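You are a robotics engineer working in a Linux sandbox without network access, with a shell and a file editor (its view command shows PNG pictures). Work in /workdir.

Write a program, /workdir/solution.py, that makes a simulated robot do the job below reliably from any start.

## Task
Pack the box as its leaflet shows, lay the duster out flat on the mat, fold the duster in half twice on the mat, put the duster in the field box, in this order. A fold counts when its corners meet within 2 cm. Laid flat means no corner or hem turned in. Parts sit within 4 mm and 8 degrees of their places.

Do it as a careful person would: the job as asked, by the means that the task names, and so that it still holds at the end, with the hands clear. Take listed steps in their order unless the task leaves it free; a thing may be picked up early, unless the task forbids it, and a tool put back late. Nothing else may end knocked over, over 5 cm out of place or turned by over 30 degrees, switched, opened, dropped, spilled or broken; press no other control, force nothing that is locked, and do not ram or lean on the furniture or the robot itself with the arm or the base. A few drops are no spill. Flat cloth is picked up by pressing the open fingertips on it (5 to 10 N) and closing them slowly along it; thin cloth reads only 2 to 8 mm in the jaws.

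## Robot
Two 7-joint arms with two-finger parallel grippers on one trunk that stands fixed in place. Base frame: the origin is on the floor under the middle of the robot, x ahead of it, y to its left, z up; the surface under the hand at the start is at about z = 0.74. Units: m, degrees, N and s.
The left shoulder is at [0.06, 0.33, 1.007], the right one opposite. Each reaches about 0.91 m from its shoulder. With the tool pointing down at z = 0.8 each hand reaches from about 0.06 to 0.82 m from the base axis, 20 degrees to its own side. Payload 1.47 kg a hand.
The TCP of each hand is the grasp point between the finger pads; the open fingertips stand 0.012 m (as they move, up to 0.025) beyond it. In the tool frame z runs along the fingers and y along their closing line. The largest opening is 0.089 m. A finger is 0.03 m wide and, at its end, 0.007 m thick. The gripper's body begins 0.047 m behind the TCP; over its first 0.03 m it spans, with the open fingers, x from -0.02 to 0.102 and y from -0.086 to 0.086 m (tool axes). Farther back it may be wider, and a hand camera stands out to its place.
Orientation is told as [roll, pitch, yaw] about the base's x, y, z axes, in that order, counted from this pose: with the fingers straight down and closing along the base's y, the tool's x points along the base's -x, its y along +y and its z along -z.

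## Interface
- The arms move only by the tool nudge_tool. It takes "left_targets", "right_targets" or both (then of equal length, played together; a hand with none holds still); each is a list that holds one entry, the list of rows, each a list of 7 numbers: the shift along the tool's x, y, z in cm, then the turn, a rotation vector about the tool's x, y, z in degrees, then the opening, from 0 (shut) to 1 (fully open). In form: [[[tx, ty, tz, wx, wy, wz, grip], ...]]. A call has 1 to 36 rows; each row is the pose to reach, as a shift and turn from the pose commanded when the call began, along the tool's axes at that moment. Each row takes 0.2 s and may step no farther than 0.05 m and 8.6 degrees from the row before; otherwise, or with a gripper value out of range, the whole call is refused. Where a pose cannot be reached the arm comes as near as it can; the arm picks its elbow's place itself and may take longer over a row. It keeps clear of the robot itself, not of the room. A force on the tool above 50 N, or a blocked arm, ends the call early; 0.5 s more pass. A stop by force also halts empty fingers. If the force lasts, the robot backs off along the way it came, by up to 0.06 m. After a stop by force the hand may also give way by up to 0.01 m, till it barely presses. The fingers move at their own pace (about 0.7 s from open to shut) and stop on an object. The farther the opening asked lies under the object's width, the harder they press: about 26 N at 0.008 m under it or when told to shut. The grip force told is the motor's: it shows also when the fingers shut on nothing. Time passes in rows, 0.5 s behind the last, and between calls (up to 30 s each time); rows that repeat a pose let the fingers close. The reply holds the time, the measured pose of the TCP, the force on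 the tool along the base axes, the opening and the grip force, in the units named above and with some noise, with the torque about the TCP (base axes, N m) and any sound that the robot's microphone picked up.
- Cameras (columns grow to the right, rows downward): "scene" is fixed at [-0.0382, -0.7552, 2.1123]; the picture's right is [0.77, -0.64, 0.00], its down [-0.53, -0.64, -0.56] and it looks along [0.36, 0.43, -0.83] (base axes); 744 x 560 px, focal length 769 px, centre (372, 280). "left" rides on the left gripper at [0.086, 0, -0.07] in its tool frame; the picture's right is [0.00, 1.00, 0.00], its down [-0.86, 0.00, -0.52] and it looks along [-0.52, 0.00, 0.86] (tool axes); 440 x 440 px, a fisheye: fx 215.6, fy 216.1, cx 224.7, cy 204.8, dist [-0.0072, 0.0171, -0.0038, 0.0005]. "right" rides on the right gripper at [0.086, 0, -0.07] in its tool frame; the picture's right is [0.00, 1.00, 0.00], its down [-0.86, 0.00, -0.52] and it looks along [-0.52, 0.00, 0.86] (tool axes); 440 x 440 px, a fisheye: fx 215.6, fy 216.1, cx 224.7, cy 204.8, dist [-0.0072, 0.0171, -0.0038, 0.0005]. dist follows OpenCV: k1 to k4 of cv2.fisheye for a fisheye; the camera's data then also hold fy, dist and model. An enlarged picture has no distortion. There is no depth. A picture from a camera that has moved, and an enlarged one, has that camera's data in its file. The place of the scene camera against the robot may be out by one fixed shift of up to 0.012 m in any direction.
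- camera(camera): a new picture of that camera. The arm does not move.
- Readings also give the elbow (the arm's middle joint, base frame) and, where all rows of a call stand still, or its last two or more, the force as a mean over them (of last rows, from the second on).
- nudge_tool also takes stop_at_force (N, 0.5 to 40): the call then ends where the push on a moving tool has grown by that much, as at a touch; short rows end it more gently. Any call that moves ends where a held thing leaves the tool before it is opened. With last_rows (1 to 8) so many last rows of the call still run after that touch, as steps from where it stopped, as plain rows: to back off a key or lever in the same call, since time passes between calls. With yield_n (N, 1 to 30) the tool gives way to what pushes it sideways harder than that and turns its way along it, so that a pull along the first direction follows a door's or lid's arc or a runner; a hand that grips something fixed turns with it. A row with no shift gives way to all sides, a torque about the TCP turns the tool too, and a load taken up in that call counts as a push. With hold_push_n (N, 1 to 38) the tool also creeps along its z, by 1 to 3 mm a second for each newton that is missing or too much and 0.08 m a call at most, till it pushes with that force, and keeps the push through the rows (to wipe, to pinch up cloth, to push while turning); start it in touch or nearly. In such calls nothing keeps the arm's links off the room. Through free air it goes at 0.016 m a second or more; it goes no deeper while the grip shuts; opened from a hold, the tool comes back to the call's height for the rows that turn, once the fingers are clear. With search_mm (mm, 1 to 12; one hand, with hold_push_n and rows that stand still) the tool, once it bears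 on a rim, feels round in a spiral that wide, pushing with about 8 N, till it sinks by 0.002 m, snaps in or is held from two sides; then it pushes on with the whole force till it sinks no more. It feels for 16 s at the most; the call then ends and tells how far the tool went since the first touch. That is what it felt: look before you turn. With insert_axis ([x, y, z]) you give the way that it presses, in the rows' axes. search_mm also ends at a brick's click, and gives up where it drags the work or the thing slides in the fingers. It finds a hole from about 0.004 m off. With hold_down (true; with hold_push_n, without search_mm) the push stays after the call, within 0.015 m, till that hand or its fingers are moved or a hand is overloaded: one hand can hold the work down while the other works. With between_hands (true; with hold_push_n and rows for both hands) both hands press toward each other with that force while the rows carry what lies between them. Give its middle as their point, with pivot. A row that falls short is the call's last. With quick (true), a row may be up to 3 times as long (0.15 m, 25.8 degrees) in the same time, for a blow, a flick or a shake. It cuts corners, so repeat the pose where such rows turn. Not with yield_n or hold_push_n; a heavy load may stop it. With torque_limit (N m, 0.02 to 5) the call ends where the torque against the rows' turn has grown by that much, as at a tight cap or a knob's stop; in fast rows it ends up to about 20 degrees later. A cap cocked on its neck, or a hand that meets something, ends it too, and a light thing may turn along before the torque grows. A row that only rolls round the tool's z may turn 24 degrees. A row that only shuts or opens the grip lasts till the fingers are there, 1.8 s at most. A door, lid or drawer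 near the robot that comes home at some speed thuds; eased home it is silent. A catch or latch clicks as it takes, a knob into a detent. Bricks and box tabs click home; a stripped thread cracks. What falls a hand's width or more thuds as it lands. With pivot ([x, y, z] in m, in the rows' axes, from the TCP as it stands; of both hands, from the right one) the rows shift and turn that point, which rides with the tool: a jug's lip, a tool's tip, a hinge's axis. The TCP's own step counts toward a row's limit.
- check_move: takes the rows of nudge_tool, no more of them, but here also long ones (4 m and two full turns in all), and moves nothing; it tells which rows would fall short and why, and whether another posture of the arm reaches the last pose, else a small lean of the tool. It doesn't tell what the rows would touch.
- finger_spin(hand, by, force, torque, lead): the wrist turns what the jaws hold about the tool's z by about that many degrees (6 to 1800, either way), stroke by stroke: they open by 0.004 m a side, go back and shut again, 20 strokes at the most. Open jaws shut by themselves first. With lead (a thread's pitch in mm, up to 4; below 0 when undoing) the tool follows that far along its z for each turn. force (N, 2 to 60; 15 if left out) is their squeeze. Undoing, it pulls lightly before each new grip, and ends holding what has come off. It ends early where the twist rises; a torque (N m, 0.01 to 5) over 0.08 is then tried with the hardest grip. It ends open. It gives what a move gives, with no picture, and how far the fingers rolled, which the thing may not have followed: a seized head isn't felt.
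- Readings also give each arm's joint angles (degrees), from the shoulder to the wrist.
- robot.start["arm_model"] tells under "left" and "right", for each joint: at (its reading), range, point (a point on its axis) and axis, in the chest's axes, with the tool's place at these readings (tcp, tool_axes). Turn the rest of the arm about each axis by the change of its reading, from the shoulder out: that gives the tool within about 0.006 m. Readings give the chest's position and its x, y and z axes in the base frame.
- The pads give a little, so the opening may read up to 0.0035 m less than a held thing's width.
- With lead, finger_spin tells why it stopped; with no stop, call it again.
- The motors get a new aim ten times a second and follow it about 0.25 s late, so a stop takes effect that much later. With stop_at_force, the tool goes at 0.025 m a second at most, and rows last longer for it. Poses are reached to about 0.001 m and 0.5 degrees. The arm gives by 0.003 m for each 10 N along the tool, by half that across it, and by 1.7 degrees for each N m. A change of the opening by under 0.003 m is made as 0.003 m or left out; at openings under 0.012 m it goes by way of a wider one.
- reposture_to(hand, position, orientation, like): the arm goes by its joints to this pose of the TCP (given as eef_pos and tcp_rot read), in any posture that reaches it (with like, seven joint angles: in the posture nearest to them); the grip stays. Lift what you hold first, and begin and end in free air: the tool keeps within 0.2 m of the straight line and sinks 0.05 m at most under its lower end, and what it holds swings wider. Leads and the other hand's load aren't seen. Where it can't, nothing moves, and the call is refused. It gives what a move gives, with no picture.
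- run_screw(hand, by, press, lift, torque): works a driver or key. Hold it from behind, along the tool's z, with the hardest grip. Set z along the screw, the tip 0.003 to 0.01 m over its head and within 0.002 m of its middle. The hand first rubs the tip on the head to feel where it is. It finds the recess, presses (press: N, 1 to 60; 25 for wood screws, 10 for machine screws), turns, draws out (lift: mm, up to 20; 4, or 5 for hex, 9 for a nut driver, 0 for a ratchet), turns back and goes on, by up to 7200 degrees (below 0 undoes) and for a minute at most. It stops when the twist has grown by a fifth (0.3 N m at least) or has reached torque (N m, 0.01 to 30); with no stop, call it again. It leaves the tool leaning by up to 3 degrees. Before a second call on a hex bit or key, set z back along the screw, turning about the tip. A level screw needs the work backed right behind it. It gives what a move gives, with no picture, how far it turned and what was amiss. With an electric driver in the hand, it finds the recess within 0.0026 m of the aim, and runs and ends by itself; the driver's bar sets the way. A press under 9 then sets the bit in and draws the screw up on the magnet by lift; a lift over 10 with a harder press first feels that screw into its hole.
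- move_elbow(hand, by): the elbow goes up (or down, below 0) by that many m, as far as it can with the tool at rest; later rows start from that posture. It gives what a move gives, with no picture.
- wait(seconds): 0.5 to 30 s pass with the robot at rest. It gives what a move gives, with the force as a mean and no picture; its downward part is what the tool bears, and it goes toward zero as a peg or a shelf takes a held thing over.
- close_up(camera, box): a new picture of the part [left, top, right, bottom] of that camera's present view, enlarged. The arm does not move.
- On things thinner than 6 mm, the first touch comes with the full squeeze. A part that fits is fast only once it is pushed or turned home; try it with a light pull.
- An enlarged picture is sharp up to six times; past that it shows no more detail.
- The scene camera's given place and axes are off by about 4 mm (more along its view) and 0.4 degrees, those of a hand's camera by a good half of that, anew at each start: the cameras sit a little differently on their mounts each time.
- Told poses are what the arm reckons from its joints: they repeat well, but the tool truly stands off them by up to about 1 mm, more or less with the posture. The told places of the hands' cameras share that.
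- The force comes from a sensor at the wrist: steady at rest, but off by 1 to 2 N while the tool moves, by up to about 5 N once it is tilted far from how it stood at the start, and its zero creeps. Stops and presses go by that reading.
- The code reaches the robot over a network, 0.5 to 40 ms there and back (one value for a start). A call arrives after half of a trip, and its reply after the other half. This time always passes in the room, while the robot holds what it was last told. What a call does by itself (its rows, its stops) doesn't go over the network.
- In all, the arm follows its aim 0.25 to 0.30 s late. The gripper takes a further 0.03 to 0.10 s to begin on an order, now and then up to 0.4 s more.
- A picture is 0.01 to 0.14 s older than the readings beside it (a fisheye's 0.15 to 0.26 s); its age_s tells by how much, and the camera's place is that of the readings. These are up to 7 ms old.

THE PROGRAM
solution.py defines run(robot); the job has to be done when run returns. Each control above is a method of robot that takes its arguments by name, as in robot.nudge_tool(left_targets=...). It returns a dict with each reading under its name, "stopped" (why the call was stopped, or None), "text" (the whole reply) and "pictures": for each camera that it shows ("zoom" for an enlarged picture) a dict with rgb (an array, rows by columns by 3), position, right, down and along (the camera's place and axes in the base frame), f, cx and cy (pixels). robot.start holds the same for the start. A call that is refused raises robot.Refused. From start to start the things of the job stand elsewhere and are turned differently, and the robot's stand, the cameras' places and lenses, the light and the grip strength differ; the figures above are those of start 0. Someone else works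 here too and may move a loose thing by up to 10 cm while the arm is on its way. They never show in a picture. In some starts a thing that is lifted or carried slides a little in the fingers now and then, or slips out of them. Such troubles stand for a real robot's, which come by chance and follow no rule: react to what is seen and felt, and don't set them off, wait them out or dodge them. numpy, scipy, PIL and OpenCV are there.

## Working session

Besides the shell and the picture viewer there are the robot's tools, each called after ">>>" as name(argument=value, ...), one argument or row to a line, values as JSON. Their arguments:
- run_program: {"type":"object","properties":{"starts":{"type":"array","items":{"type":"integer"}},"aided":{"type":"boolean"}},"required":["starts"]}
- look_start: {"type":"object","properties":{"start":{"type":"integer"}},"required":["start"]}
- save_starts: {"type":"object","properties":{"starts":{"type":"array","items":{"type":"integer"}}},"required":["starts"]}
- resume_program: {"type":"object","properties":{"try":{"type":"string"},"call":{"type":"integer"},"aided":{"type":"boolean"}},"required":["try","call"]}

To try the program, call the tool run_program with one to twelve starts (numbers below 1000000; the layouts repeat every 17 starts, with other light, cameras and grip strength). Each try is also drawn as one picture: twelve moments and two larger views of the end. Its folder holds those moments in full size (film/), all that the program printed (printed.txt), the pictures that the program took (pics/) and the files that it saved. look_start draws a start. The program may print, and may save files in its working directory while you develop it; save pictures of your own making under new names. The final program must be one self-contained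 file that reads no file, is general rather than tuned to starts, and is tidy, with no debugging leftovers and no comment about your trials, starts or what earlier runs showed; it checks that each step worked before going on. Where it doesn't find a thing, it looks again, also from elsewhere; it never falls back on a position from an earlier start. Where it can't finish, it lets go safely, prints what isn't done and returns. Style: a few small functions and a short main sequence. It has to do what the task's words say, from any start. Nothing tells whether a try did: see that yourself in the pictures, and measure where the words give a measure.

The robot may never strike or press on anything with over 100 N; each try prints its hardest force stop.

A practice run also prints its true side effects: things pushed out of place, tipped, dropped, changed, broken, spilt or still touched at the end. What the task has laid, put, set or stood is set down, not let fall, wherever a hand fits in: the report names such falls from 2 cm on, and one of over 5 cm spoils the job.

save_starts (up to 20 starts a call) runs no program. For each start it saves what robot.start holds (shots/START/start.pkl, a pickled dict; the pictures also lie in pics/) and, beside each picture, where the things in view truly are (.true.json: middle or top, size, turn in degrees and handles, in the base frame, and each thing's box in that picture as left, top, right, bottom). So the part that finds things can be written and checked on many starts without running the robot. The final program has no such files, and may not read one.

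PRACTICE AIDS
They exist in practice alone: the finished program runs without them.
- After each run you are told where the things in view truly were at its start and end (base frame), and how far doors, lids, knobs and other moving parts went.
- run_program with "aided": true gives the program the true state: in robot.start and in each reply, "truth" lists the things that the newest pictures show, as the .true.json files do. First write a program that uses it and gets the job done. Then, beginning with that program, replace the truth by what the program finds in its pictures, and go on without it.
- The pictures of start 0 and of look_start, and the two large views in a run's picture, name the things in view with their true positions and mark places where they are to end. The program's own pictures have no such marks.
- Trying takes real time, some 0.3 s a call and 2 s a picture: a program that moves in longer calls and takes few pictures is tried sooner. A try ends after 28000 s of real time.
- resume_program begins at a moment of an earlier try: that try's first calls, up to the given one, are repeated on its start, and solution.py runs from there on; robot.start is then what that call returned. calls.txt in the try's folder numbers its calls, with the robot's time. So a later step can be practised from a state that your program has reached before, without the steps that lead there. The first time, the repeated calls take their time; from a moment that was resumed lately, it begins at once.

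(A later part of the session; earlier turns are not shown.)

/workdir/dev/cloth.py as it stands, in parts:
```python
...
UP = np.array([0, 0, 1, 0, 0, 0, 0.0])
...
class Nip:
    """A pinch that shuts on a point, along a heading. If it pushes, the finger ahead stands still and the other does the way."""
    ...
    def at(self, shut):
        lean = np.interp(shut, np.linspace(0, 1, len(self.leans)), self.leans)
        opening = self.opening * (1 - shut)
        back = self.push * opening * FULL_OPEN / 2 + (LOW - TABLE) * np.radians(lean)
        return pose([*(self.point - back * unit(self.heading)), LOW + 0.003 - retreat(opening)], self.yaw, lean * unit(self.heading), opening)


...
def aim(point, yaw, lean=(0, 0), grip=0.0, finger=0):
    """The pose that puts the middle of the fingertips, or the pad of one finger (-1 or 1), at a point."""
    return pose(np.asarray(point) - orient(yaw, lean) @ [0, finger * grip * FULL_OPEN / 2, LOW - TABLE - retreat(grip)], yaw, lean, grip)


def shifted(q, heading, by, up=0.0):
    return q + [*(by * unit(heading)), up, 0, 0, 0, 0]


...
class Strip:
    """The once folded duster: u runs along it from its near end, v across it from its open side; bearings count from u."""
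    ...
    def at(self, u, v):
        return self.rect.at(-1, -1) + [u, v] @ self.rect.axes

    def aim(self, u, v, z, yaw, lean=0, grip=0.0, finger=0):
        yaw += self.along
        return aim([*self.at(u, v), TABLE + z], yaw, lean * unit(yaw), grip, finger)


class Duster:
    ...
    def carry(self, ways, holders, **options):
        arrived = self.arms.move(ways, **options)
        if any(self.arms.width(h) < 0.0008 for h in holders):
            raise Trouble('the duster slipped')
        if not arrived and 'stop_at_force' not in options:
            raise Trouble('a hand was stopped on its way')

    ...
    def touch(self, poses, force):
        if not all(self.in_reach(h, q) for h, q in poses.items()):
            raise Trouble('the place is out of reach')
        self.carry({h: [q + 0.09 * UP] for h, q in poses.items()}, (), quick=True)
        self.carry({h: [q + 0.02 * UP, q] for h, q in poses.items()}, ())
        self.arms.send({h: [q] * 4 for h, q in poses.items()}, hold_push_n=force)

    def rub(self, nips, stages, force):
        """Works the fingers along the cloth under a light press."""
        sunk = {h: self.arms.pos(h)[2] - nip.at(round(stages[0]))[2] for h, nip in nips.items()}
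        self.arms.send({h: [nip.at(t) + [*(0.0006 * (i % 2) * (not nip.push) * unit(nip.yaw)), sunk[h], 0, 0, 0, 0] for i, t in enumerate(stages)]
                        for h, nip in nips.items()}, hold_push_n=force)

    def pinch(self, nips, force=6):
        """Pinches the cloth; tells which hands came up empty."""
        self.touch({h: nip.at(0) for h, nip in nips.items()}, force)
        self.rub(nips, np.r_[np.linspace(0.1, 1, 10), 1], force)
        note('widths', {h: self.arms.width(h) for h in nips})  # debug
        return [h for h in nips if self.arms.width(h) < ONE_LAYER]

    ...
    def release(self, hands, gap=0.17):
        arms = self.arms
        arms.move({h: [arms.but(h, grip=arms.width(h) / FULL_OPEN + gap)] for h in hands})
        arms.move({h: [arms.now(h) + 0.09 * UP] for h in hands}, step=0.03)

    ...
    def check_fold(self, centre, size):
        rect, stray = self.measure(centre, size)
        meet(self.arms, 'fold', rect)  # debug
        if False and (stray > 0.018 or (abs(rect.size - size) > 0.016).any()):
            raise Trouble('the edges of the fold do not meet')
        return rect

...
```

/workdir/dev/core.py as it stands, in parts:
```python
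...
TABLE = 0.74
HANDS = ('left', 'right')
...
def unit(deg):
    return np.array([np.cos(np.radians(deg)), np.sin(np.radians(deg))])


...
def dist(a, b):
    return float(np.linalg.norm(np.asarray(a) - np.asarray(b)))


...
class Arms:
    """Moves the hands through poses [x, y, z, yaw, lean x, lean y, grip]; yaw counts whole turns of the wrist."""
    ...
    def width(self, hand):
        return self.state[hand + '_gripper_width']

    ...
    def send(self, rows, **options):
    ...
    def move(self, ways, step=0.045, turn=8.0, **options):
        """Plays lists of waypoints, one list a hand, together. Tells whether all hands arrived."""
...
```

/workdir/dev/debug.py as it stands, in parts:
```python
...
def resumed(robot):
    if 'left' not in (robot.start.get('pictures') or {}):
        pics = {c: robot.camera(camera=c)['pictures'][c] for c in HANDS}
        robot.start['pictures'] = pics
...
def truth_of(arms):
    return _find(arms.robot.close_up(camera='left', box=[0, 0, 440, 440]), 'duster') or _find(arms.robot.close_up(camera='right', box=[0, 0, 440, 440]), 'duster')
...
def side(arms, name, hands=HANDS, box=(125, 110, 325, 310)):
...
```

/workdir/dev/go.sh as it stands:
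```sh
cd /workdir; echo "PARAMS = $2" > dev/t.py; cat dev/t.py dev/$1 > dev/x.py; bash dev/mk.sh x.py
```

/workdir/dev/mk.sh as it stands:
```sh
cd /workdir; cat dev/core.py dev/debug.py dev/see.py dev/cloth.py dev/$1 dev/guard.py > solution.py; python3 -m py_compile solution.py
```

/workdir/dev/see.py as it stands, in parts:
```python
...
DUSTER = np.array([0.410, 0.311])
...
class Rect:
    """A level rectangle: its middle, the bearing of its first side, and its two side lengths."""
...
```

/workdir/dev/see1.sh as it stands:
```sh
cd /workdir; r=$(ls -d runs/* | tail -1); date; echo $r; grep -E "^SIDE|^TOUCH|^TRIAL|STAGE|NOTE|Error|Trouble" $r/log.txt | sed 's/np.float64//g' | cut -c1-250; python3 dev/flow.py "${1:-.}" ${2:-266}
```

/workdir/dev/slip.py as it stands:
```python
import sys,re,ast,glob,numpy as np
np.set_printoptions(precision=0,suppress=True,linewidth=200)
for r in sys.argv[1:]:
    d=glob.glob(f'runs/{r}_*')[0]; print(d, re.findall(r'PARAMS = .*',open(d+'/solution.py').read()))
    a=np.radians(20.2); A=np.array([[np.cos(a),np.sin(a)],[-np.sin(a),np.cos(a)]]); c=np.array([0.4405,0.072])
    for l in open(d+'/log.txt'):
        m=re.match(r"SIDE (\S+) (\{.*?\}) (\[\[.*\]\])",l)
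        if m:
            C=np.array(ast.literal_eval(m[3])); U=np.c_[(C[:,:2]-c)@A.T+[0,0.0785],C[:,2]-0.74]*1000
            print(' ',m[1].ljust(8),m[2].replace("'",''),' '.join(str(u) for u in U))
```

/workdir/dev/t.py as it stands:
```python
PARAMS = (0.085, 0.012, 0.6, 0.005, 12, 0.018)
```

```bash
cd /workdir; ls runs/041_start4; cat dev/flow.py; python3 dev/flow.py 'dbg0[1-7]' 400; grep -E "rows|SIDE" runs/041_start4/log.txt | sed -n '16,34p' | cut -c1-330
```

```text
calls.txt
dbg01_before.png
dbg02_pinched.png
dbg03_half.png
dbg04_scooped.png
dbg05_before.png
dbg06_pinched.png
dbg07_half.png
dbg08_before.png
dbg09_pinched.png
dbg10_half.png
film
film.png
log.txt
pics
printed.txt
solution.py
import sys,glob,re,cv2,numpy as np
r=sorted(glob.glob('/workdir/runs/*'))[-1] if len(sys.argv)<4 else glob.glob('/workdir/runs/'+sys.argv[3])[0]
pat=sys.argv[1]; H=int(sys.argv[2]); W=1600
rows=[[]]; x=0
for f in sorted(glob.glob(r+'/dbg*.png')):
    n=f.split('/')[-1][3:-4]
    if not re.search(pat,n): continue
    im=cv2.imread(f); im=cv2.resize(im,(im.shape[1]*H//im.shape[0],H),interpolation=cv2.INTER_AREA)
    cv2.putText(im,n,(3,14),0,0.5,(0,0,255),1)
    if x+im.shape[1]>W: rows.append([]); x=0
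    rows[-1].append(im); x+=im.shape[1]
cv2.imwrite('/workdir/tmp/m.png',np.vstack([np.hstack(q+[np.zeros((H,W-sum(i.shape[1] for i in q),3),np.uint8)]) for q in rows]))
SIDE pinched {'left': 0.0032, 'right': 0.0088} [[0.645, 0.085, 0.743], [0.636, 0.074, 0.748], [0.296, -0.055, 0.747], [0.293, -0.048, 0.741]]
  [181s sim 187.7] 4 rows l [0.4216, 0.1318, 0.8479] [0.1, 0.1, -69.8] F [0.0, -0.5, 0.0] w 0.0032 e [0.11, 0.31, 1.3] q7 140 | r [0.463, 0.0145, 0.8431] [0.4, 0.2, 110.3] F [-0.5, 0.0, 0.1] w 0.004 e [0.12, -0.17, 1.25] q7 93
SIDE half {'left': 0.0032, 'right': 0.004} [[0.618, 0.065, 0.743], [0.609, 0.053, 0.748], [0.329, -0.055, 0.747], [0.326, -0.048, 0.741]]
  [195s sim 189.1] 4 rows l [0.4226, 0.1301, 0.7699] [0.2, -0.5, -69.8] F [-1.2, -0.8, 9.7] w 0.0032 e [0.12, 0.21, 1.27] q7 117 | r [0.4653, 0.0164, 0.7704] [0.0, -0.2, 110.3] F [-0.8, 1.0, 6.0] w 0.004 e [0.14, -0.14, 1.22] q7 88
  [204s sim 190.5] 4 rows l [0.4222, 0.1314, 0.7709] [-0.1, -0.2, -69.9] F [1.2, -3.3, 4.7] w 0.0032 e [0.12, 0.21, 1.27] q7 117 | r [0.4643, 0.0156, 0.7702] [-0.2, 0.1, 109.9] F [0.1, 2.9, 4.1] w 0.004 e [0.13, -0.14, 1.22] q7 88
  [218s sim 192.8] 8 rows l [0.42, 0.1348, 0.7667] [-0.4, 0.3, -69.8] F [0.1, 0.2, 2.8] w 0.044 e [0.12, 0.21, 1.27] q7 117 | r [0.4642, 0.0132, 0.7669] [0.0, 0.0, 110.2] F [-0.6, 0.0, 4.0] w 0.0444 e [0.14, -0.14, 1.22] q7 87
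  [222s sim 193.9] 2 rows l [0.4194, 0.1342, 0.8555] [-0.3, 0.3, -69.8] F [0.0, 0.0, -0.1] w 0.044 e [0.11, 0.33, 1.3] q7 143 | r [0.4643, 0.0131, 0.8549] [0.1, 0.1, 110.2] F [-0.2, -0.4, 0.5] w 0.0444 e [0.12, -0.17, 1.25] q7 93
SIDE ----- (0.11, 0.02, 0.55, 7, 'scoop')
  [224s sim 195.6] 1 rows l [0.42, 0.1338, 0.8557] [-0.4, 0.3, -69.9] F [-0.2, -0.2, -0.2] w 0.044 e [0.11, 0.33, 1.3] q7 143 | r [0.4645, -0.0453, 0.8558] [0.1, 0.1, 110.2] F [-0.2, -0.3, 0.5] w 0.0444 e [0.11, -0.2, 1.27] q7 90
  [227s sim 197.4] 6 rows l [0.5485, 0.3438, 1.0213] [-0.1, 0.0, -179.8] F [0.2, -0.1, 0.0] w 0.0888 e [0.15, 0.5, 1.24] q7 28 | r [0.4644, -0.0454, 0.8558] [0.1, 0.1, 110.2] F [-0.2, -0.4, 0.4] w 0.0444 e [0.11, -0.2, 1.27] q7 90
  [228s sim 198.9] 5 rows l [0.5485, 0.3438, 1.0209] [-0.3, 0.0, -179.6] F [0.0, -0.2, -0.1] w 0.0888 e [0.15, 0.5, 1.24] q7 28 | r [0.5715, 0.052, 0.8558] [0.2, 0.1, -158.3] F [0.2, 0.0, 0.5] w 0.0413 e [0.21, -0.15, 1.19] q7 3
  [231s sim 200.1] 3 rows l [0.5484, 0.344, 1.021] [-0.3, 0.0, -179.6] F [0.1, -0.1, -0.1] w 0.0888 e [0.15, 0.5, 1.24] q7 28 | r [0.5695, 0.051, 0.7662] [-0.2, -0.3, -159.0] F [-0.1, -0.4, 2.9] w 0.0413 e [0.22, -0.13, 1.16] q7 1
  [234s sim 201.4] 4 rows l [0.5483, 0.344, 1.0211] [-0.3, 0.0, -179.6] F [-0.1, -0.2, -0.1] w 0.0888 e [0.15, 0.5, 1.24] q7 28 | r [0.57, 0.0525, 0.766] [-0.1, 0.1, -158.5] F [-1.3, -0.8, 5.2] w 0.0416 e [0.22, -0.13, 1.16] q7 1
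  [241s sim 204.2] 11 rows l [0.5483, 0.3439, 1.0211] [-0.3, 0.0, -179.6] F [-0.1, -0.1, -0.2] w 0.0888 e [0.15, 0.5, 1.24] q7 28 | r [0.565, 0.0682, 0.7672] [0.3, 0.2, -159.0] F [0.8, -2.1, 5.6] w 0.0027 e [0.22, -0.12, 1.15] q7 3
SIDE scooped {'left': 0.0888, 'right': 0.0027} [[0.609, 0.091, 0.759], [0.604, 0.079, 0.758], [0.322, -0.06, 0.745], [0.325, -0.051, 0.741]]
  [246s sim 205.8] 1 rows l [0.5484, 0.344, 1.021] [-0.3, 0.0, -179.6] F [-0.1, 0.0, -0.1] w 0.0888 e [0.15, 0.5, 1.24] q7 28 | r [0.5624, 0.0688, 0.7832] [0.2, -0.1, -158.9] F [-0.2, -0.1, 0.5] w 0.0027 e [0.21, -0.13, 1.16] q7 3
SIDE held 0.0027
  [248s sim 207.3] 3 rows l [0.5485, 0.344, 1.021] [-0.2, 0.0, -179.6] F [-0.1, -0.1, -0.1] w 0.0888 e [0.15, 0.5, 1.24] q7 28 | r [0.562, 0.0684, 0.8328] [0.2, -0.1, -158.9] F [-0.5, -0.4, 0.0] w 0.0448 e [0.2, -0.13, 1.18] q7 4
  [250s sim 209.1] 6 rows l [0.5229, 0.1726, 0.8551] [0.0, 0.3, -68.9] F [0.2, 0.1, -0.4] w 0.0444 e [0.2, 0.39, 1.26] q7 150 | r [0.5696, 0.0552, 0.8556] [-0.2, -0.2, 111.1] F [-0.5, -0.2, 0.6] w 0.0476 e [0.19, -0.12, 1.17] q7 86
```

View /workdir/tmp/m.png

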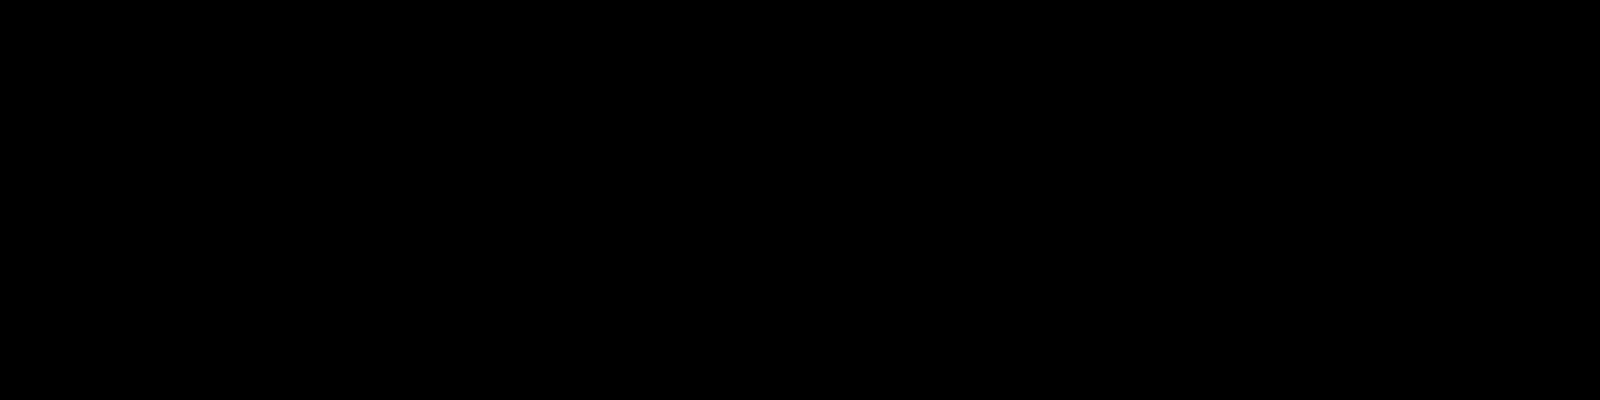

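```bash
cd /workdir; python3 dev/flow.py '^0[1-8]' 400 '041*'
```

```text
(no output)
```

View /workdir/tmp/m.png

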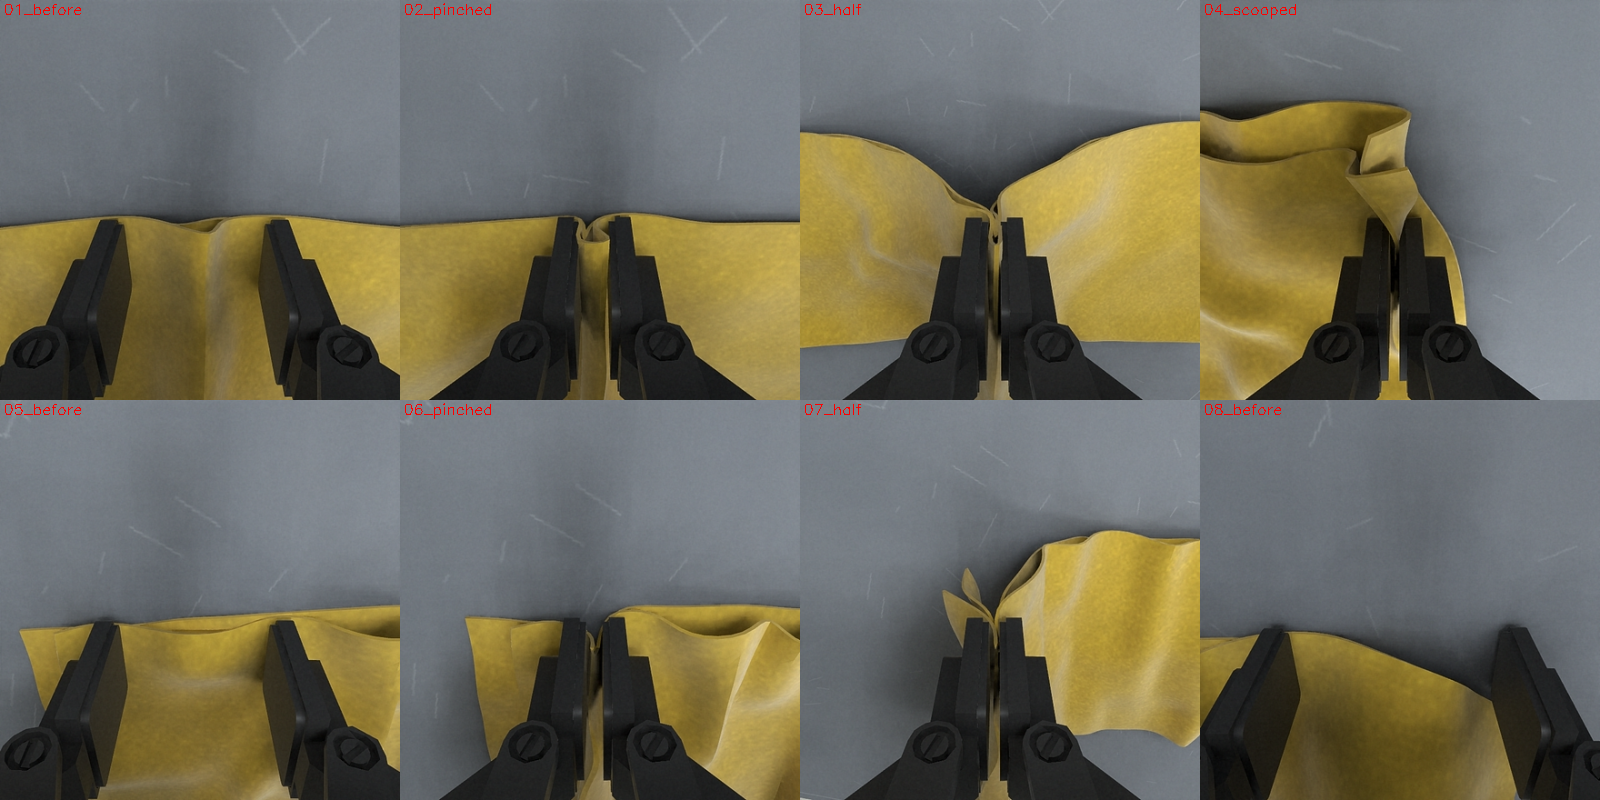

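```bash
cd /workdir; cat > dev/x17.py <<'E'


CAP = 999
def fold2(d, rect, off, depth, opening, force, lean):
    arms = d.arms
    s = Strip(rect)
    u = s.length / 2
    left = Nip(s.at(u, s.width - 0.016), s.along, s.along + 270)
    right = Nip(s.at(u + off, depth), s.along + 90, s.along + 180, opening, True)
    arms.move({'left': [shifted(left.at(0), s.along + 90, 0.08, 0.12)], 'right': [shifted(right.at(0), s.along - 90, 0.02, 0.09)]}, quick=True)
    d.touch({'right': right.at(0)}, force)
    side(arms, 'before', ['right'])
    d.rub({'right': right}, np.r_[np.linspace(0.1, 1, 10), 1], force)
    side(arms, 'scooped', ['right'])
    def rq(t, z, du=0.0, slack=0.0):
        return aim([*s.at(u + du - t, depth + slack), TABLE + z], right.yaw, lean * unit(s.along + 90))
    def lq(t, z):
        return s.aim(u - t, s.width - 0.016, z, 270)
    arms.move({'right': [rq(0, 0.012, off)]})
    d.pinch({'left': left}, 7)
    side(arms, 'pinched')
    def go(legs, name, du, **k):
        d.carry({'left': [lq(t, z) for t, z in legs], 'right': [rq(t, z, du) for t, z in legs]}, HANDS, **k)
        side(arms, name, box=(90, 60, 360, 330))
    go([(0, 0.09)], 'half', off, step=0.025)
    go([(0, 0.21), (-0.13, 0.21)], 'hang', off / 2, step=0.03)
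    go([(-0.13, 0.19), (-0.07, 0.16), (0, 0.08)], 'drag', 0, step=0.025)
    go([(0.09, 0.025), (0.125, 0.01)], 'down', 0, step=0.025)
    d.release(HANDS)
    side(arms, 'off', box=(90, 60, 360, 330))
    return d.check_fold(s.at(u - 0.04, 0.078), DUSTER * 0.51)


def run(robot):
    resumed(robot)
    arms = Arms(robot)
    d = Duster(arms, [0.482, 0.024])
    fold2(d, Rect(0.4405, 0.072, 20.2, 0.416, 0.157), *PARAMS)
E
bash dev/go.sh x17.py "(0.015, 0.028, 0.45, 6, 18)"
```

```text
(no output)
```

>>> resume_program(
  try="020_start4",
  call=83,
  aided=true,
)

```text
start 4: the program ran to its end; ended at 203 s after 39 calls; force stops 0; side effects: none; picture: runs/044_start4/film.png
truly, at the start (base frame, m): flight pack middle [0.573, -0.399, 0.795], turned -76.0 degrees; flight pack middle [0.629, -0.392, 0.795], turned -90.0 degrees; glue bottle middle [0.649, -0.498, 0.791], turned 60.0 degrees; propeller tube middle [0.657, -0.307, 0.807], turned -171.0 degrees; cell checker middle [0.582, -0.488, 0.778], turned 131.0 degrees; duster middle [0.688, 0.021, 0.763], its own corners [[0.624, 0.107, 0.741], [0.597, 0.017, 0.748], [0.799, -0.068, 0.741], [0.64, 0.078, 0.784]], 18% lying open; mat top [0.482, 0.024, 0.74], turned -90.0 degrees; field box top [0.343, -0.421, 0.746], turned -90.0 degrees; field box middle [0.375, -0.421, 0.763], turned -90.0 degrees; field box leaflet middle [0.861, -0.318, 0.873], turned -95.0 degrees; teal t-shirt middle [0.881, 0.114, 0.779], its own corners (two of the hem, then the upper outer ends) [[0.8, 0.119, 0.746], [0.876, 0.137, 0.745], [0.897, 0.015, 0.745], [0.82, 0.187, 0.747]], the middle of its top edge [0.973, 0.061, 0.746], 17% lying open; laundry tub middle [0.872, 0.104, 0.782], turned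 -90.0 degrees; folded teal t-shirt middle [0.378, 0.461, 0.771], turned -89.0 degrees; folded teal t-shirt middle [0.376, 0.453, 0.75], turned -91.0 degrees
truly, at the end (base frame, m): flight pack middle [0.573, -0.399, 0.795], turned -76.0 degrees; flight pack middle [0.629, -0.392, 0.795], turned -90.0 degrees; glue bottle middle [0.649, -0.498, 0.791], turned 60.0 degrees; propeller tube middle [0.657, -0.307, 0.807], turned -171.0 degrees; cell checker middle [0.582, -0.488, 0.778], turned 131.0 degrees; duster middle [0.401, 0.086, 0.748], its own corners [[0.531, 0.059, 0.741], [0.517, 0.004, 0.741], [0.492, -0.016, 0.741], [0.459, 0.254, 0.757]], 36% lying open; mat top [0.482, 0.024, 0.74], turned -90.0 degrees; field box top [0.343, -0.421, 0.746], turned -90.0 degrees; field box middle [0.375, -0.421, 0.763], turned -90.0 degrees
```

```bash
cd /workdir; bash dev/see1.sh . 300 | grep -v SIDE; python3 dev/slip.py $(ls runs | tail -1 | cut -c1-3)
```

```text
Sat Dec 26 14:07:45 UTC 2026
runs/044_start4
STAGE fold 203 s [0.209 0.25 ] d [32, 56, 84] top 0.769 open 0.36
runs/044_start4 ['PARAMS = (0.015, 0.028, 0.45, 6, 18)']
  before   {left: 0.0448, right: 0.04} [212.   4.   2.] [208.   1.   5.] [-207.    0.    5.] [-200.    5.    1.]
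  scooped  {left: 0.0448, right: 0.0024} [211.   3.   4.] [194.  -6.   8.] [-186.  -18.    7.] [-199.    5.    1.]
  pinched  {left: 0.0032, right: 0.0024} [206.  17.   4.] [187.   6.   8.] [-186.   -5.    7.] [-197.   18.    1.]
  half     {left: 0.0027, right: 0.0024} [181.  29.   1.] [163.  17.   3.] [-144.   -9.    8.] [-160.   16.    1.]
  hang     {left: 0.0027, right: 0.0024} [109.  51.   1.] [165. -11.  55.] [100. -10.  30.] [121. 170.   1.]
  drag     {left: 0.0027, right: 0.0024} [110.  52.   1.] [121.  -4.   1.] [87. -4.  1.] [117. 175.   1.]
  down     {left: 0.0027, right: 0.0024} [80. 35.  1.] [ 51. -11.   1.] [ 18. -22.   1.] [ 81. 233.  16.]
  off      {left: 0.0176, right: 0.0172} [80. 35.  1.] [ 48. -12.   1.] [ 18. -22.   1.] [ 80. 243.  17.]
```

View /workdir/tmp/m.png

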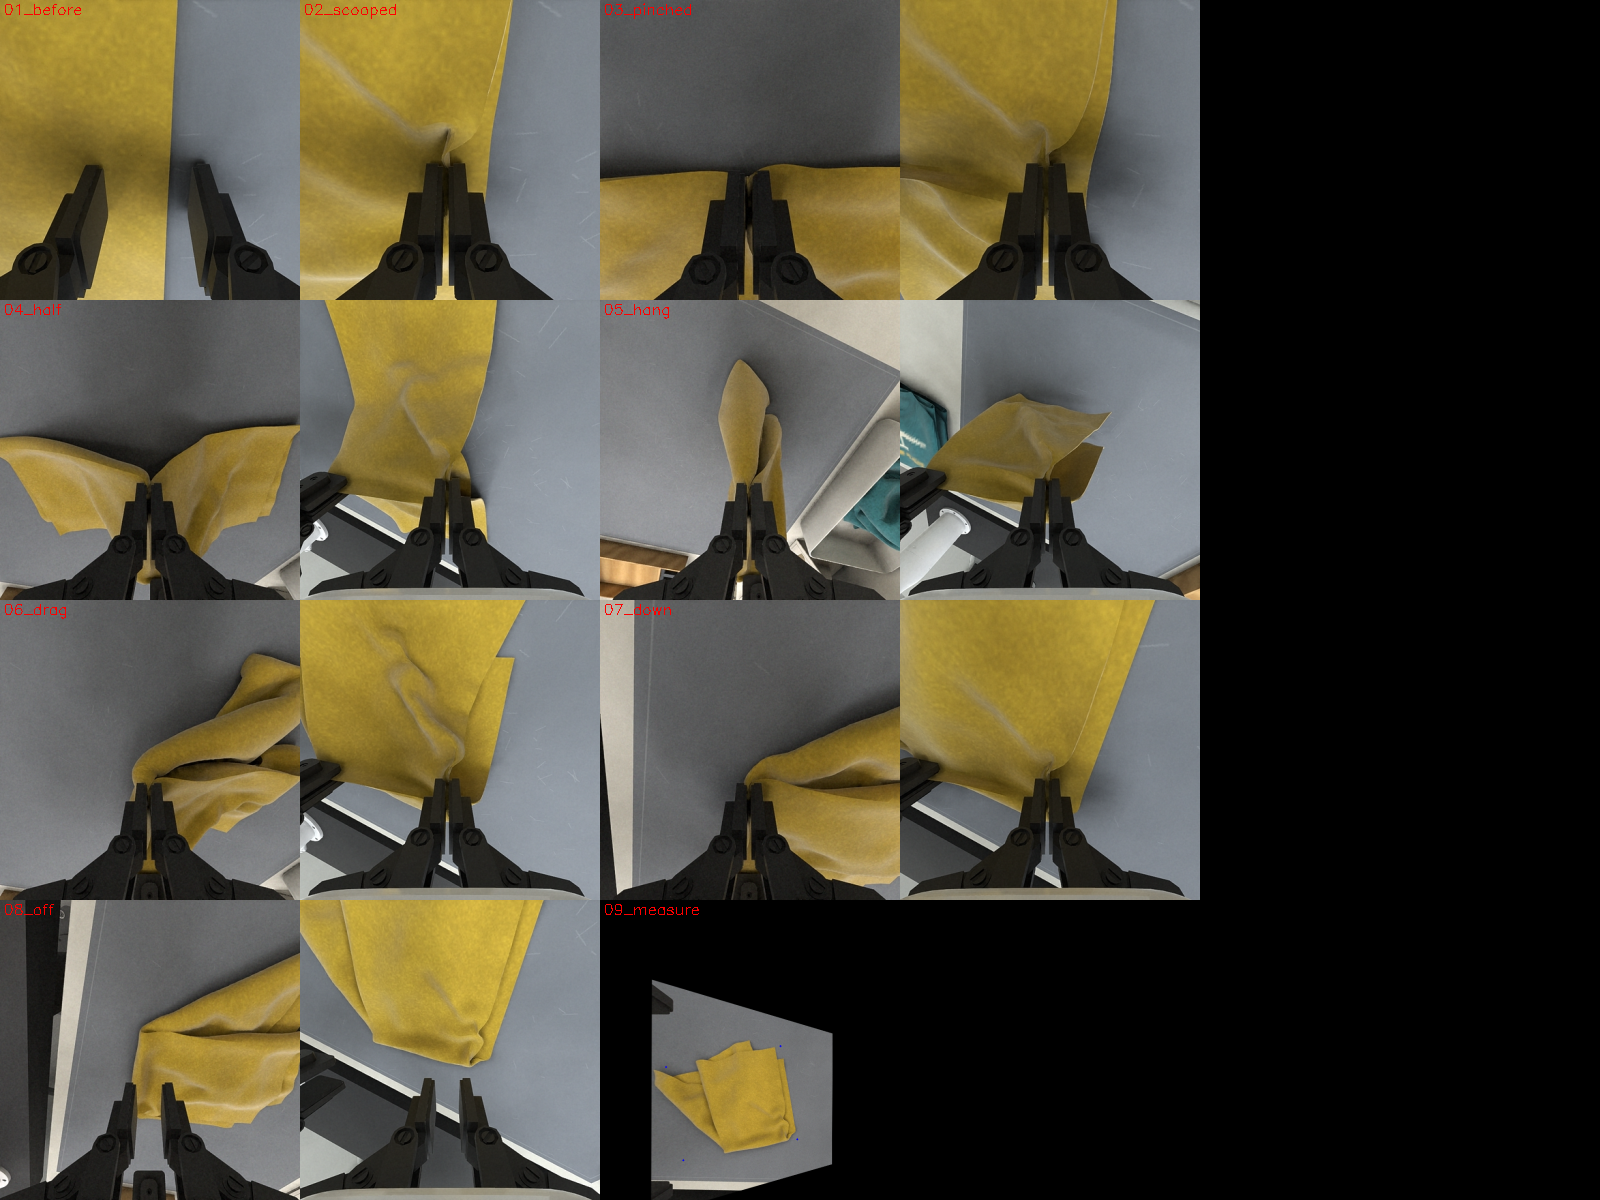

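```bash
cd /workdir; cat > dev/x18.py <<'E'


CAP = 999
def fold2(d, rect, inset, lopen, lforce, legs, opening, hover, press):
    arms = d.arms
    s = Strip(rect)
    u = s.length / 2
    left = Nip(s.at(u, s.width - inset), s.along, s.along + 270, lopen)
    rq = lambda v, z, grip, lean=0: s.aim(u, v, z, 90, lean, grip)
    d.carry({'left': [left.at(0) + 0.09 * UP], 'right': [rq(-0.02, 0.05, 0.9, 15)]}, (), quick=True)
    d.pinch({'left': left}, lforce)
    side(arms, 'left')
    for dv, z in legs:
        arms.move({'left': [s.aim(u, s.width - inset + dv, z, 270)], 'right': [rq(-0.02 + dv, 0.05, 0.9, 15)]}, step=0.012)
        side(arms, f'd{dv}', ['right'], (125, 130, 325, 330))
    if not opening:
        return
    v = dv + 0.016
    d.carry({'right': [rq(v, 0.04, opening), rq(v, hover, opening)]}, ())
    side(arms, 'before', ['right'])
    arms.send({'right': [rq(v, hover, opening * t) for t in (0.85, 0.7, 0.55, 0.4, 0.25, 0.1, 0, 0)]})
    side(arms, 'pinched', ['right'])
    def go(legs, name, hands=HANDS, **k):
        d.carry({'left': [s.aim(u - t, s.width - inset + dv, z, 270) for t, z in legs], 'right': [s.aim(u - t, v, z, 90) for t, z in legs]}, HANDS, **k)
        side(arms, name, hands, box=(90, 60, 360, 330))
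    go([(0, 0.09)], 'half', ['right'], step=0.025)
    C = np.array(truth_of(arms)[0]['own_corners'])
    if max(dist(C[0], C[1]), dist(C[2], C[3])) > 0.02 or arms.width('right') < 0.003:
        return
    go([(0, 0.21), (-0.13, 0.21)], 'hang', step=0.03)
    go([(-0.13, 0.19), (-0.07, 0.16), (0, 0.08)], 'drag', step=0.025)
    go([(0.09, 0.02), (0.125, 0.007)], 'down', step=0.025)
    d.release(HANDS)
    side(arms, 'off', box=(90, 60, 360, 330))
    return d.check_fold(s.at(u - 0.04, 0.078 + dv), DUSTER * 0.51)


def run(robot):
    resumed(robot)
    arms = Arms(robot)
    d = Duster(arms, [0.482, 0.024])
    fold2(d, Rect(0.4405, 0.072, 20.2, 0.416, 0.157), *PARAMS)
E
bash dev/go.sh x18.py "(0.004, 0.5, 10, [(0.0, 0.02), (0.02, 0.02), (0.04, 0.02), (0.06, 0.02)], 0.45, 0.003, 0)"
```

```text
(no output)
```

>>> resume_program(
  try="020_start4",
  call=83,
  aided=true,
)

```text
start 4: the program ran to its end; ended at 195 s after 44 calls; force stops 0; side effects: none; picture: runs/045_start4/film.png
truly, at the start (base frame, m): flight pack middle [0.573, -0.399, 0.795], turned -76.0 degrees; flight pack middle [0.629, -0.392, 0.795], turned -90.0 degrees; glue bottle middle [0.649, -0.498, 0.791], turned 60.0 degrees; propeller tube middle [0.657, -0.307, 0.807], turned -171.0 degrees; cell checker middle [0.582, -0.488, 0.778], turned 131.0 degrees; duster middle [0.688, 0.021, 0.763], its own corners [[0.624, 0.107, 0.741], [0.597, 0.017, 0.748], [0.799, -0.068, 0.741], [0.64, 0.078, 0.784]], 18% lying open; mat top [0.482, 0.024, 0.74], turned -90.0 degrees; field box top [0.343, -0.421, 0.746], turned -90.0 degrees; field box middle [0.375, -0.421, 0.763], turned -90.0 degrees; field box leaflet middle [0.861, -0.318, 0.873], turned -95.0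 degrees; teal t-shirt middle [0.881, 0.114, 0.779], its own corners (two of the hem, then the upper outer ends) [[0.8, 0.119, 0.746], [0.876, 0.137, 0.745], [0.897, 0.015, 0.745], [0.82, 0.187, 0.747]], the middle of its top edge [0.973, 0.061, 0.746], 17% lying open; laundry tub middle [0.872, 0.104, 0.782], turned -90.0 degrees; folded teal t-shirt middle [0.378, 0.461, 0.771], turned -89.0 degrees; folded teal t-shirt middle [0.376, 0.453, 0.75], turned -91.0 degrees
truly, at the end (base frame, m): flight pack middle [0.573, -0.399, 0.795], turned -76.0 degrees; flight pack middle [0.629, -0.392, 0.795], turned -90.0 degrees; glue bottle middle [0.649, -0.498, 0.791], turned 60.0 degrees; propeller tube middle [0.657, -0.307, 0.807], turned -171.0 degrees; cell checker middle [0.582, -0.488, 0.778], turned 131.0 degrees; duster middle [0.374, 0.099, 0.747], its own corners [[0.499, 0.053, 0.741], [0.486, 0.038, 0.747], [0.45, 0.039, 0.741], [0.477, 0.053, 0.744]], 26% lying open; mat top [0.482, 0.024, 0.74], turned -90.0 degrees; field box top [0.343, -0.421, 0.746], turned -90.0 degrees; field box middle [0.375, -0.421, 0.763], turned -90.0 degrees
```

```bash
cd /workdir; bash dev/see1.sh . 320 | grep -v SIDE; python3 dev/slip.py $(ls runs | tail -1 | cut -c1-3)
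```

```text
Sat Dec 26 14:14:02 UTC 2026
runs/045_start4
STAGE fold 195 s [0.217 0.161] d [17, 20, 22, 30, 36, 50] top 0.77 open 0.26
runs/045_start4 ['PARAMS = (0.004, 0.5, 10, [(0.0, 0.02), (0.02, 0.02), (0.04, 0.02), (0.06, 0.02)], 0.45, 0.003, 0)']
  left     {left: 0.0024, right: 0.0788} [203.  20.   3.] [199.  17.   6.] [-202.   17.    5.] [-196.   20.    1.]
  d0.0     {left: 0.0024, right: 0.0788} [200.  21.   3.] [195.  19.   6.] [-201.   16.    6.] [-195.   19.    1.]
  d0.02    {left: 0.0024, right: 0.0788} [193.  21.   3.] [187.  18.   6.] [-190.   18.    6.] [-186.   21.    1.]
  d0.04    {left: 0.0024, right: 0.0788} [179.  25.   3.] [173.  23.   6.] [-177.   22.    6.] [-173.   26.    1.]
  d0.06    {left: 0.0024, right: 0.0788} [167.  34.   3.] [162.  33.   6.] [-165.   31.    6.] [-162.   35.    1.]
  before   {left: 0.0024, right: 0.04} [168.  35.   3.] [162.  33.   6.] [-164.   31.    6.] [-161.   34.    1.]
  pinched  {left: 0.0024, right: 0.0092} [159.  32.   3.] [142.  25.   8.] [-147.   23.    7.] [-145.   27.    1.]
  half     {left: 0.0024, right: 0.0088} [130.  39.   3.] [112.  32.   8.] [-114.   25.    7.] [-113.   28.    1.]
  hang     {left: 0.0024, right: 0.0088} [132.  43.  33.] [141.  31.  53.] [114.  32.  54.] [138.  40.  53.]
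  drag     {left: 0.0024, right: 0.0088} [116.  36.   3.] [100.  31.   8.] [61. 41.  1.] [91. 46.  3.]
  down     {left: 0.0024, right: 0.0092} [48. 40.  1.] [30. 31.  7.] [-2. 44.  1.] [27. 48.  3.]
  off      {left: 0.0176, right: 0.024} [48. 40.  1.] [31. 31.  7.] [-2. 44.  1.] [28. 48.  4.]
```

View /workdir/tmp/m.png

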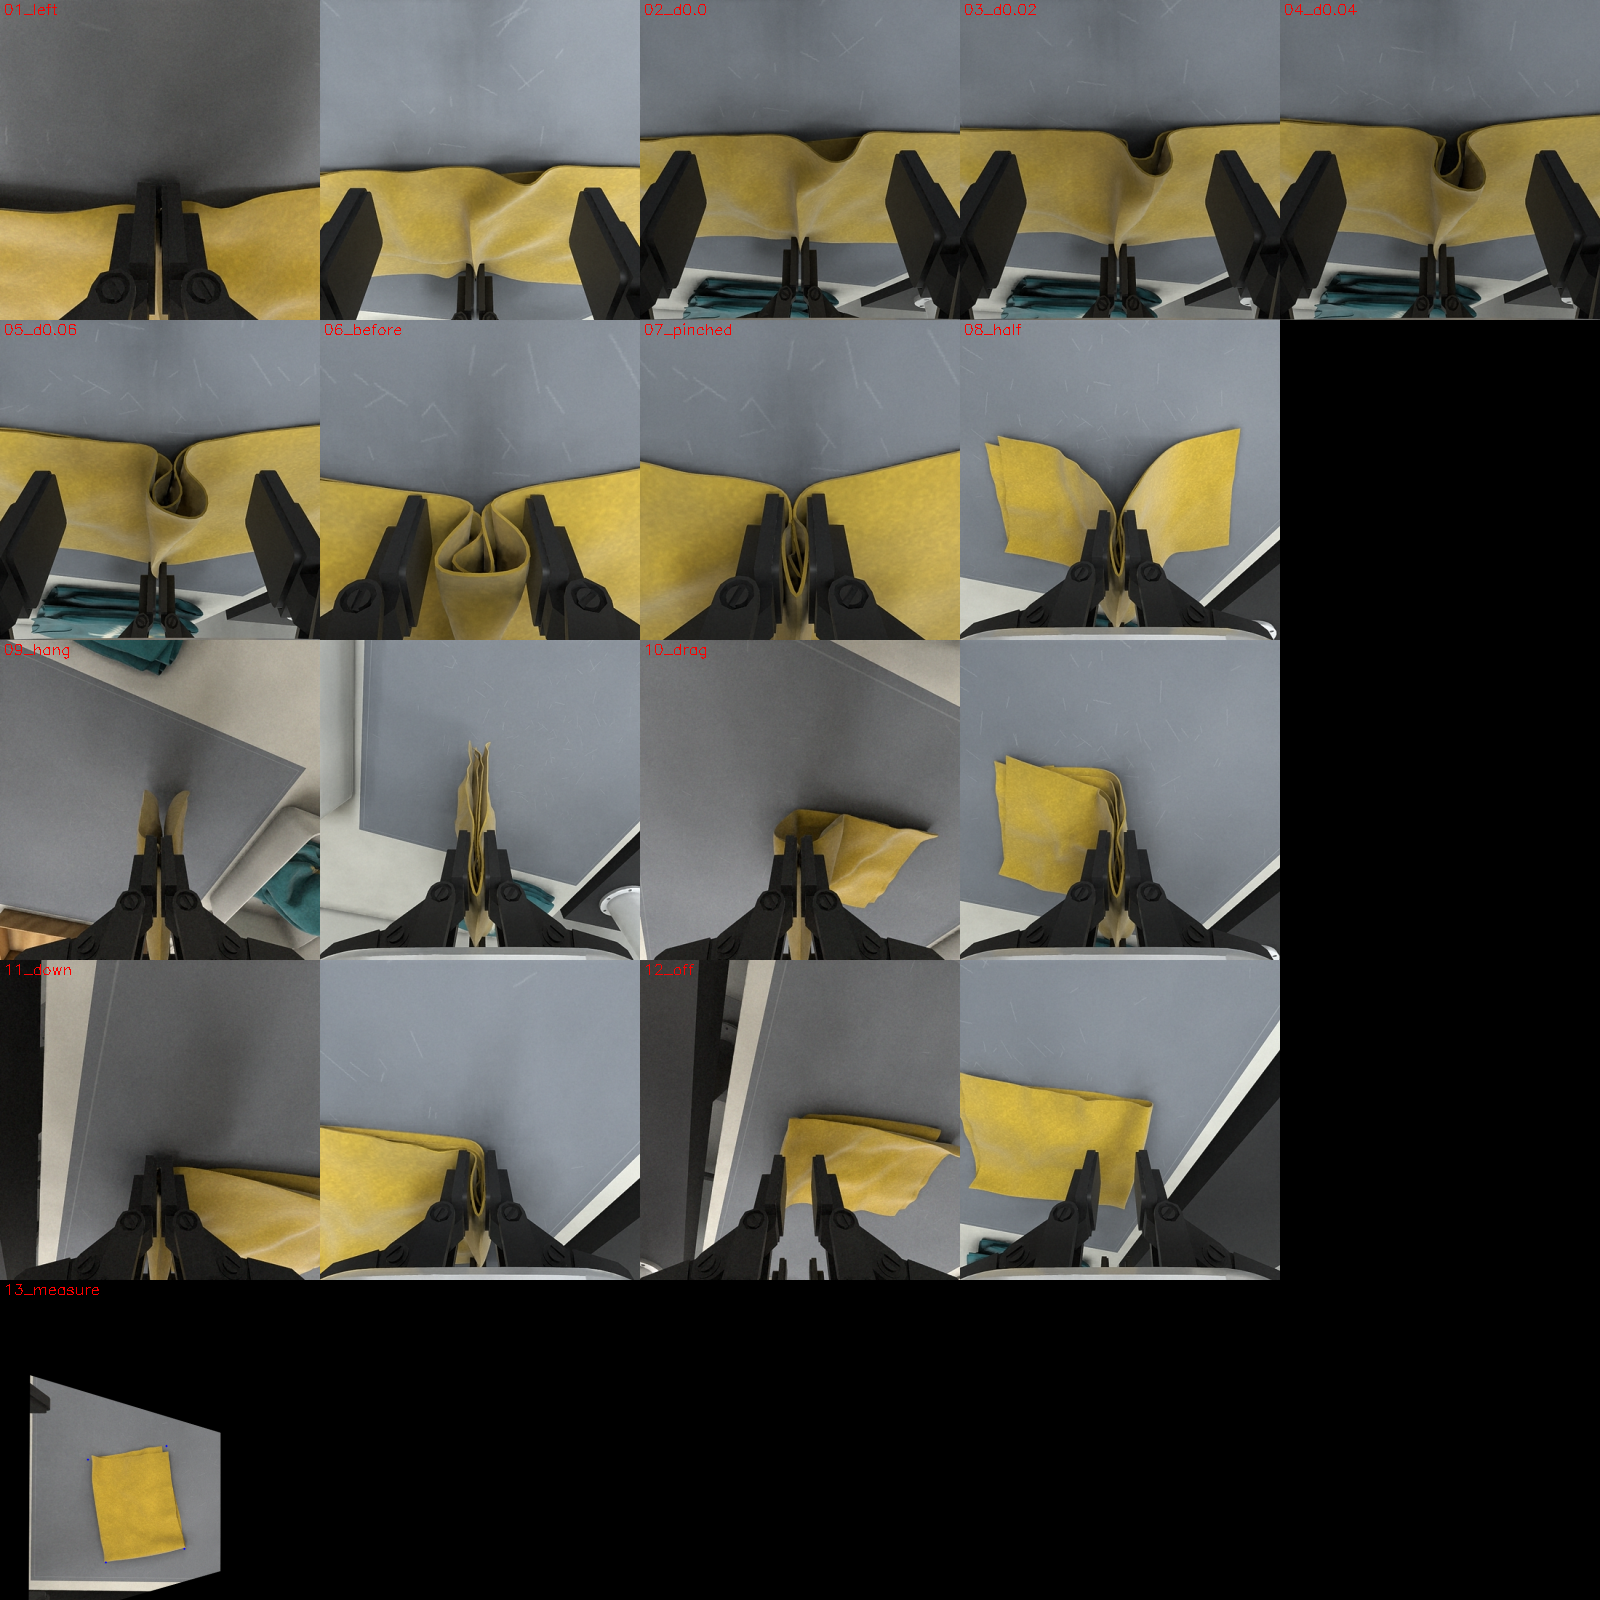

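```bash
cd /workdir; cat > dev/x19.py <<'E'


CAP = 999
def fold2(d, rect, inset, lopen, lforce, lift, legs, hover, vin):
    arms = d.arms
    s = Strip(rect)
    u = s.length / 2
    left = Nip(s.at(u, s.width - inset), s.along, s.along + 270, lopen)
    rq = lambda v, z, grip, lean=0: s.aim(u, v + vin, z, 90, lean, grip)
    d.carry({'left': [left.at(0) + 0.09 * UP], 'right': [rq(0, 0.08, legs[0][1])]}, (), quick=True)
    d.carry({'right': [rq(0, hover, legs[0][1])]}, ())
    d.pinch({'left': left}, lforce)
    side(arms, 'left')
    for dv, grip in legs:
        arms.move({'left': [s.aim(u, s.width - inset + dv, lift, 270)], 'right': [rq(dv, hover, grip)]}, step=0.005)
        side(arms, f'd{dv}', ['right'])
    arms.send({'right': [rq(dv, hover, grip * t) for t in (0.7, 0.4, 0.1, 0, 0)]})
    side(arms, 'pinched', ['right'])
    def go(legs, name, hands=HANDS, **k):
        d.carry({'left': [s.aim(u - t, s.width - inset + dv, z, 270) for t, z in legs], 'right': [s.aim(u - t, dv + vin, z, 90) for t, z in legs]}, HANDS, **k)
        side(arms, name, hands, box=(90, 60, 360, 330))
    go([(0, 0.09)], 'half', ['right'], step=0.025)
    C = np.array(truth_of(arms)[0]['own_corners'])
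    if max(dist(C[0], C[1]), dist(C[2], C[3])) > 0.02 or arms.width('right') < 0.003:
        return
    go([(0, 0.2), (-0.16, 0.2)], 'hang', ['right'], step=0.03)
    go([(-0.16, 0.185), (-0.07, 0.14), (0.0, 0.09)], 'drag', ['right'], step=0.025)
    go([(0.09, 0.025), (0.125, 0.008)], 'down', ['right'], step=0.025)
    d.release(HANDS)
    side(arms, 'off', box=(90, 60, 360, 330))
    return d.check_fold(s.at(u - 0.04, 0.078 + dv), DUSTER * 0.51)


def run(robot):
    resumed(robot)
    arms = Arms(robot)
    d = Duster(arms, [0.482, 0.024])
    fold2(d, Rect(0.4405, 0.072, 20.2, 0.416, 0.157), *PARAMS)
E
bash dev/go.sh x19.py "(0.008, 0.5, 10, 0.02, [(0.0, 0.42), (0.02, 0.38), (0.04, 0.25)], 0.008, 0.016)"
```

```text
(no output)
```

>>> resume_program(
  try="020_start4",
  call=83,
  aided=true,
)

```text
start 4: the program ran to its end; ended at 206 s after 38 calls; force stops 0; side effects: none; picture: runs/046_start4/film.png
truly, at the start (base frame, m): flight pack middle [0.573, -0.399, 0.795], turned -76.0 degrees; flight pack middle [0.629, -0.392, 0.795], turned -90.0 degrees; glue bottle middle [0.649, -0.498, 0.791], turned 60.0 degrees; propeller tube middle [0.657, -0.307, 0.807], turned -171.0 degrees; cell checker middle [0.582, -0.488, 0.778], turned 131.0 degrees; duster middle [0.688, 0.021, 0.763], its own corners [[0.624, 0.107, 0.741], [0.597, 0.017, 0.748], [0.799, -0.068, 0.741], [0.64, 0.078, 0.784]], 18% lying open; mat top [0.482, 0.024, 0.74], turned -90.0 degrees; field box top [0.343, -0.421, 0.746], turned -90.0 degrees; field box middle [0.375, -0.421, 0.763], turned -90.0 degrees; field box leaflet middle [0.861, -0.318, 0.873], turned -95.0 degrees; teal t-shirt middle [0.881, 0.114, 0.779], its own corners (two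 of the hem, then the upper outer ends) [[0.8, 0.119, 0.746], [0.876, 0.137, 0.745], [0.897, 0.015, 0.745], [0.82, 0.187, 0.747]], the middle of its top edge [0.973, 0.061, 0.746], 17% lying open; laundry tub middle [0.872, 0.104, 0.782], turned -90.0 degrees; folded teal t-shirt middle [0.378, 0.461, 0.771], turned -89.0 degrees; folded teal t-shirt middle [0.376, 0.453, 0.75], turned -91.0 degrees
truly, at the end (base frame, m): flight pack middle [0.573, -0.399, 0.795], turned -76.0 degrees; flight pack middle [0.629, -0.392, 0.795], turned -90.0 degrees; glue bottle middle [0.649, -0.498, 0.791], turned 60.0 degrees; propeller tube middle [0.657, -0.307, 0.807], turned -171.0 degrees; cell checker middle [0.582, -0.488, 0.778], turned 131.0 degrees; duster middle [0.39, 0.094, 0.745], its own corners [[0.526, 0.084, 0.741], [0.503, 0.052, 0.748], [0.492, 0.037, 0.741], [0.496, 0.042, 0.752]], 28% lying open; mat top [0.482, 0.024, 0.74], turned -90.0 degrees; field box top [0.343, -0.421, 0.746], turned -90.0 degrees; field box middle [0.375, -0.421, 0.763], turned -90.0 degrees
```

```bash
cd /workdir; bash dev/see1.sh . 266 | grep -v SIDE; python3 dev/slip.py $(ls runs | tail -1 | cut -c1-3)
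```

```text
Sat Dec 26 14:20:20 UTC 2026
runs/046_start4
STAGE fold 206 s [0.223 0.168] d [12, 12, 19, 40, 52, 58] top 0.769 open 0.28
runs/046_start4 ['PARAMS = (0.008, 0.5, 10, 0.02, [(0.0, 0.42), (0.02, 0.38), (0.04, 0.25)], 0.008, 0.016)']
  left     {left: 0.008, right: 0.0376} [209.  14.   4.] [203.  11.   7.] [-200.   17.    5.] [-192.   20.    1.]
  d0.0     {left: 0.002, right: 0.0376} [206.  19.   4.] [196.  15.   7.] [-198.   16.    6.] [-192.   20.    1.]
  d0.02    {left: 0.002, right: 0.0344} [197.  23.   4.] [187.  19.   7.] [-190.   18.    7.] [-189.   21.    1.]
  d0.04    {left: 0.002, right: 0.0196} [188.  32.   4.] [176.  30.   8.] [-177.   22.    7.] [-177.   25.    1.]
  pinched  {left: 0.002, right: 0.0036} [187.  32.   4.] [173.  29.   8.] [-172.   21.    6.] [-174.   24.    1.]
  half     {left: 0.002, right: 0.0036} [153.  42.   3.] [138.  38.   8.] [-127.   20.    7.] [-128.   22.    1.]
  hang     {left: 0.002, right: 0.0036} [133.  66.   1.] [168.  39.  21.] [137.  40.  24.] [160.  37.  21.]
  drag     {left: 0.002, right: 0.0036} [135.  64.   1.] [139.  42.   9.] [114.  28.   1.] [120.  32.  13.]
  down     {left: 0.002, right: 0.0036} [86. 61.  1.] [52. 39.  8.] [36. 28.  1.] [42. 31. 12.]
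  off      {left: 0.0168, right: 0.0184} [84. 60.  1.] [52. 38.  8.] [36. 28.  1.] [42. 31. 12.]
```

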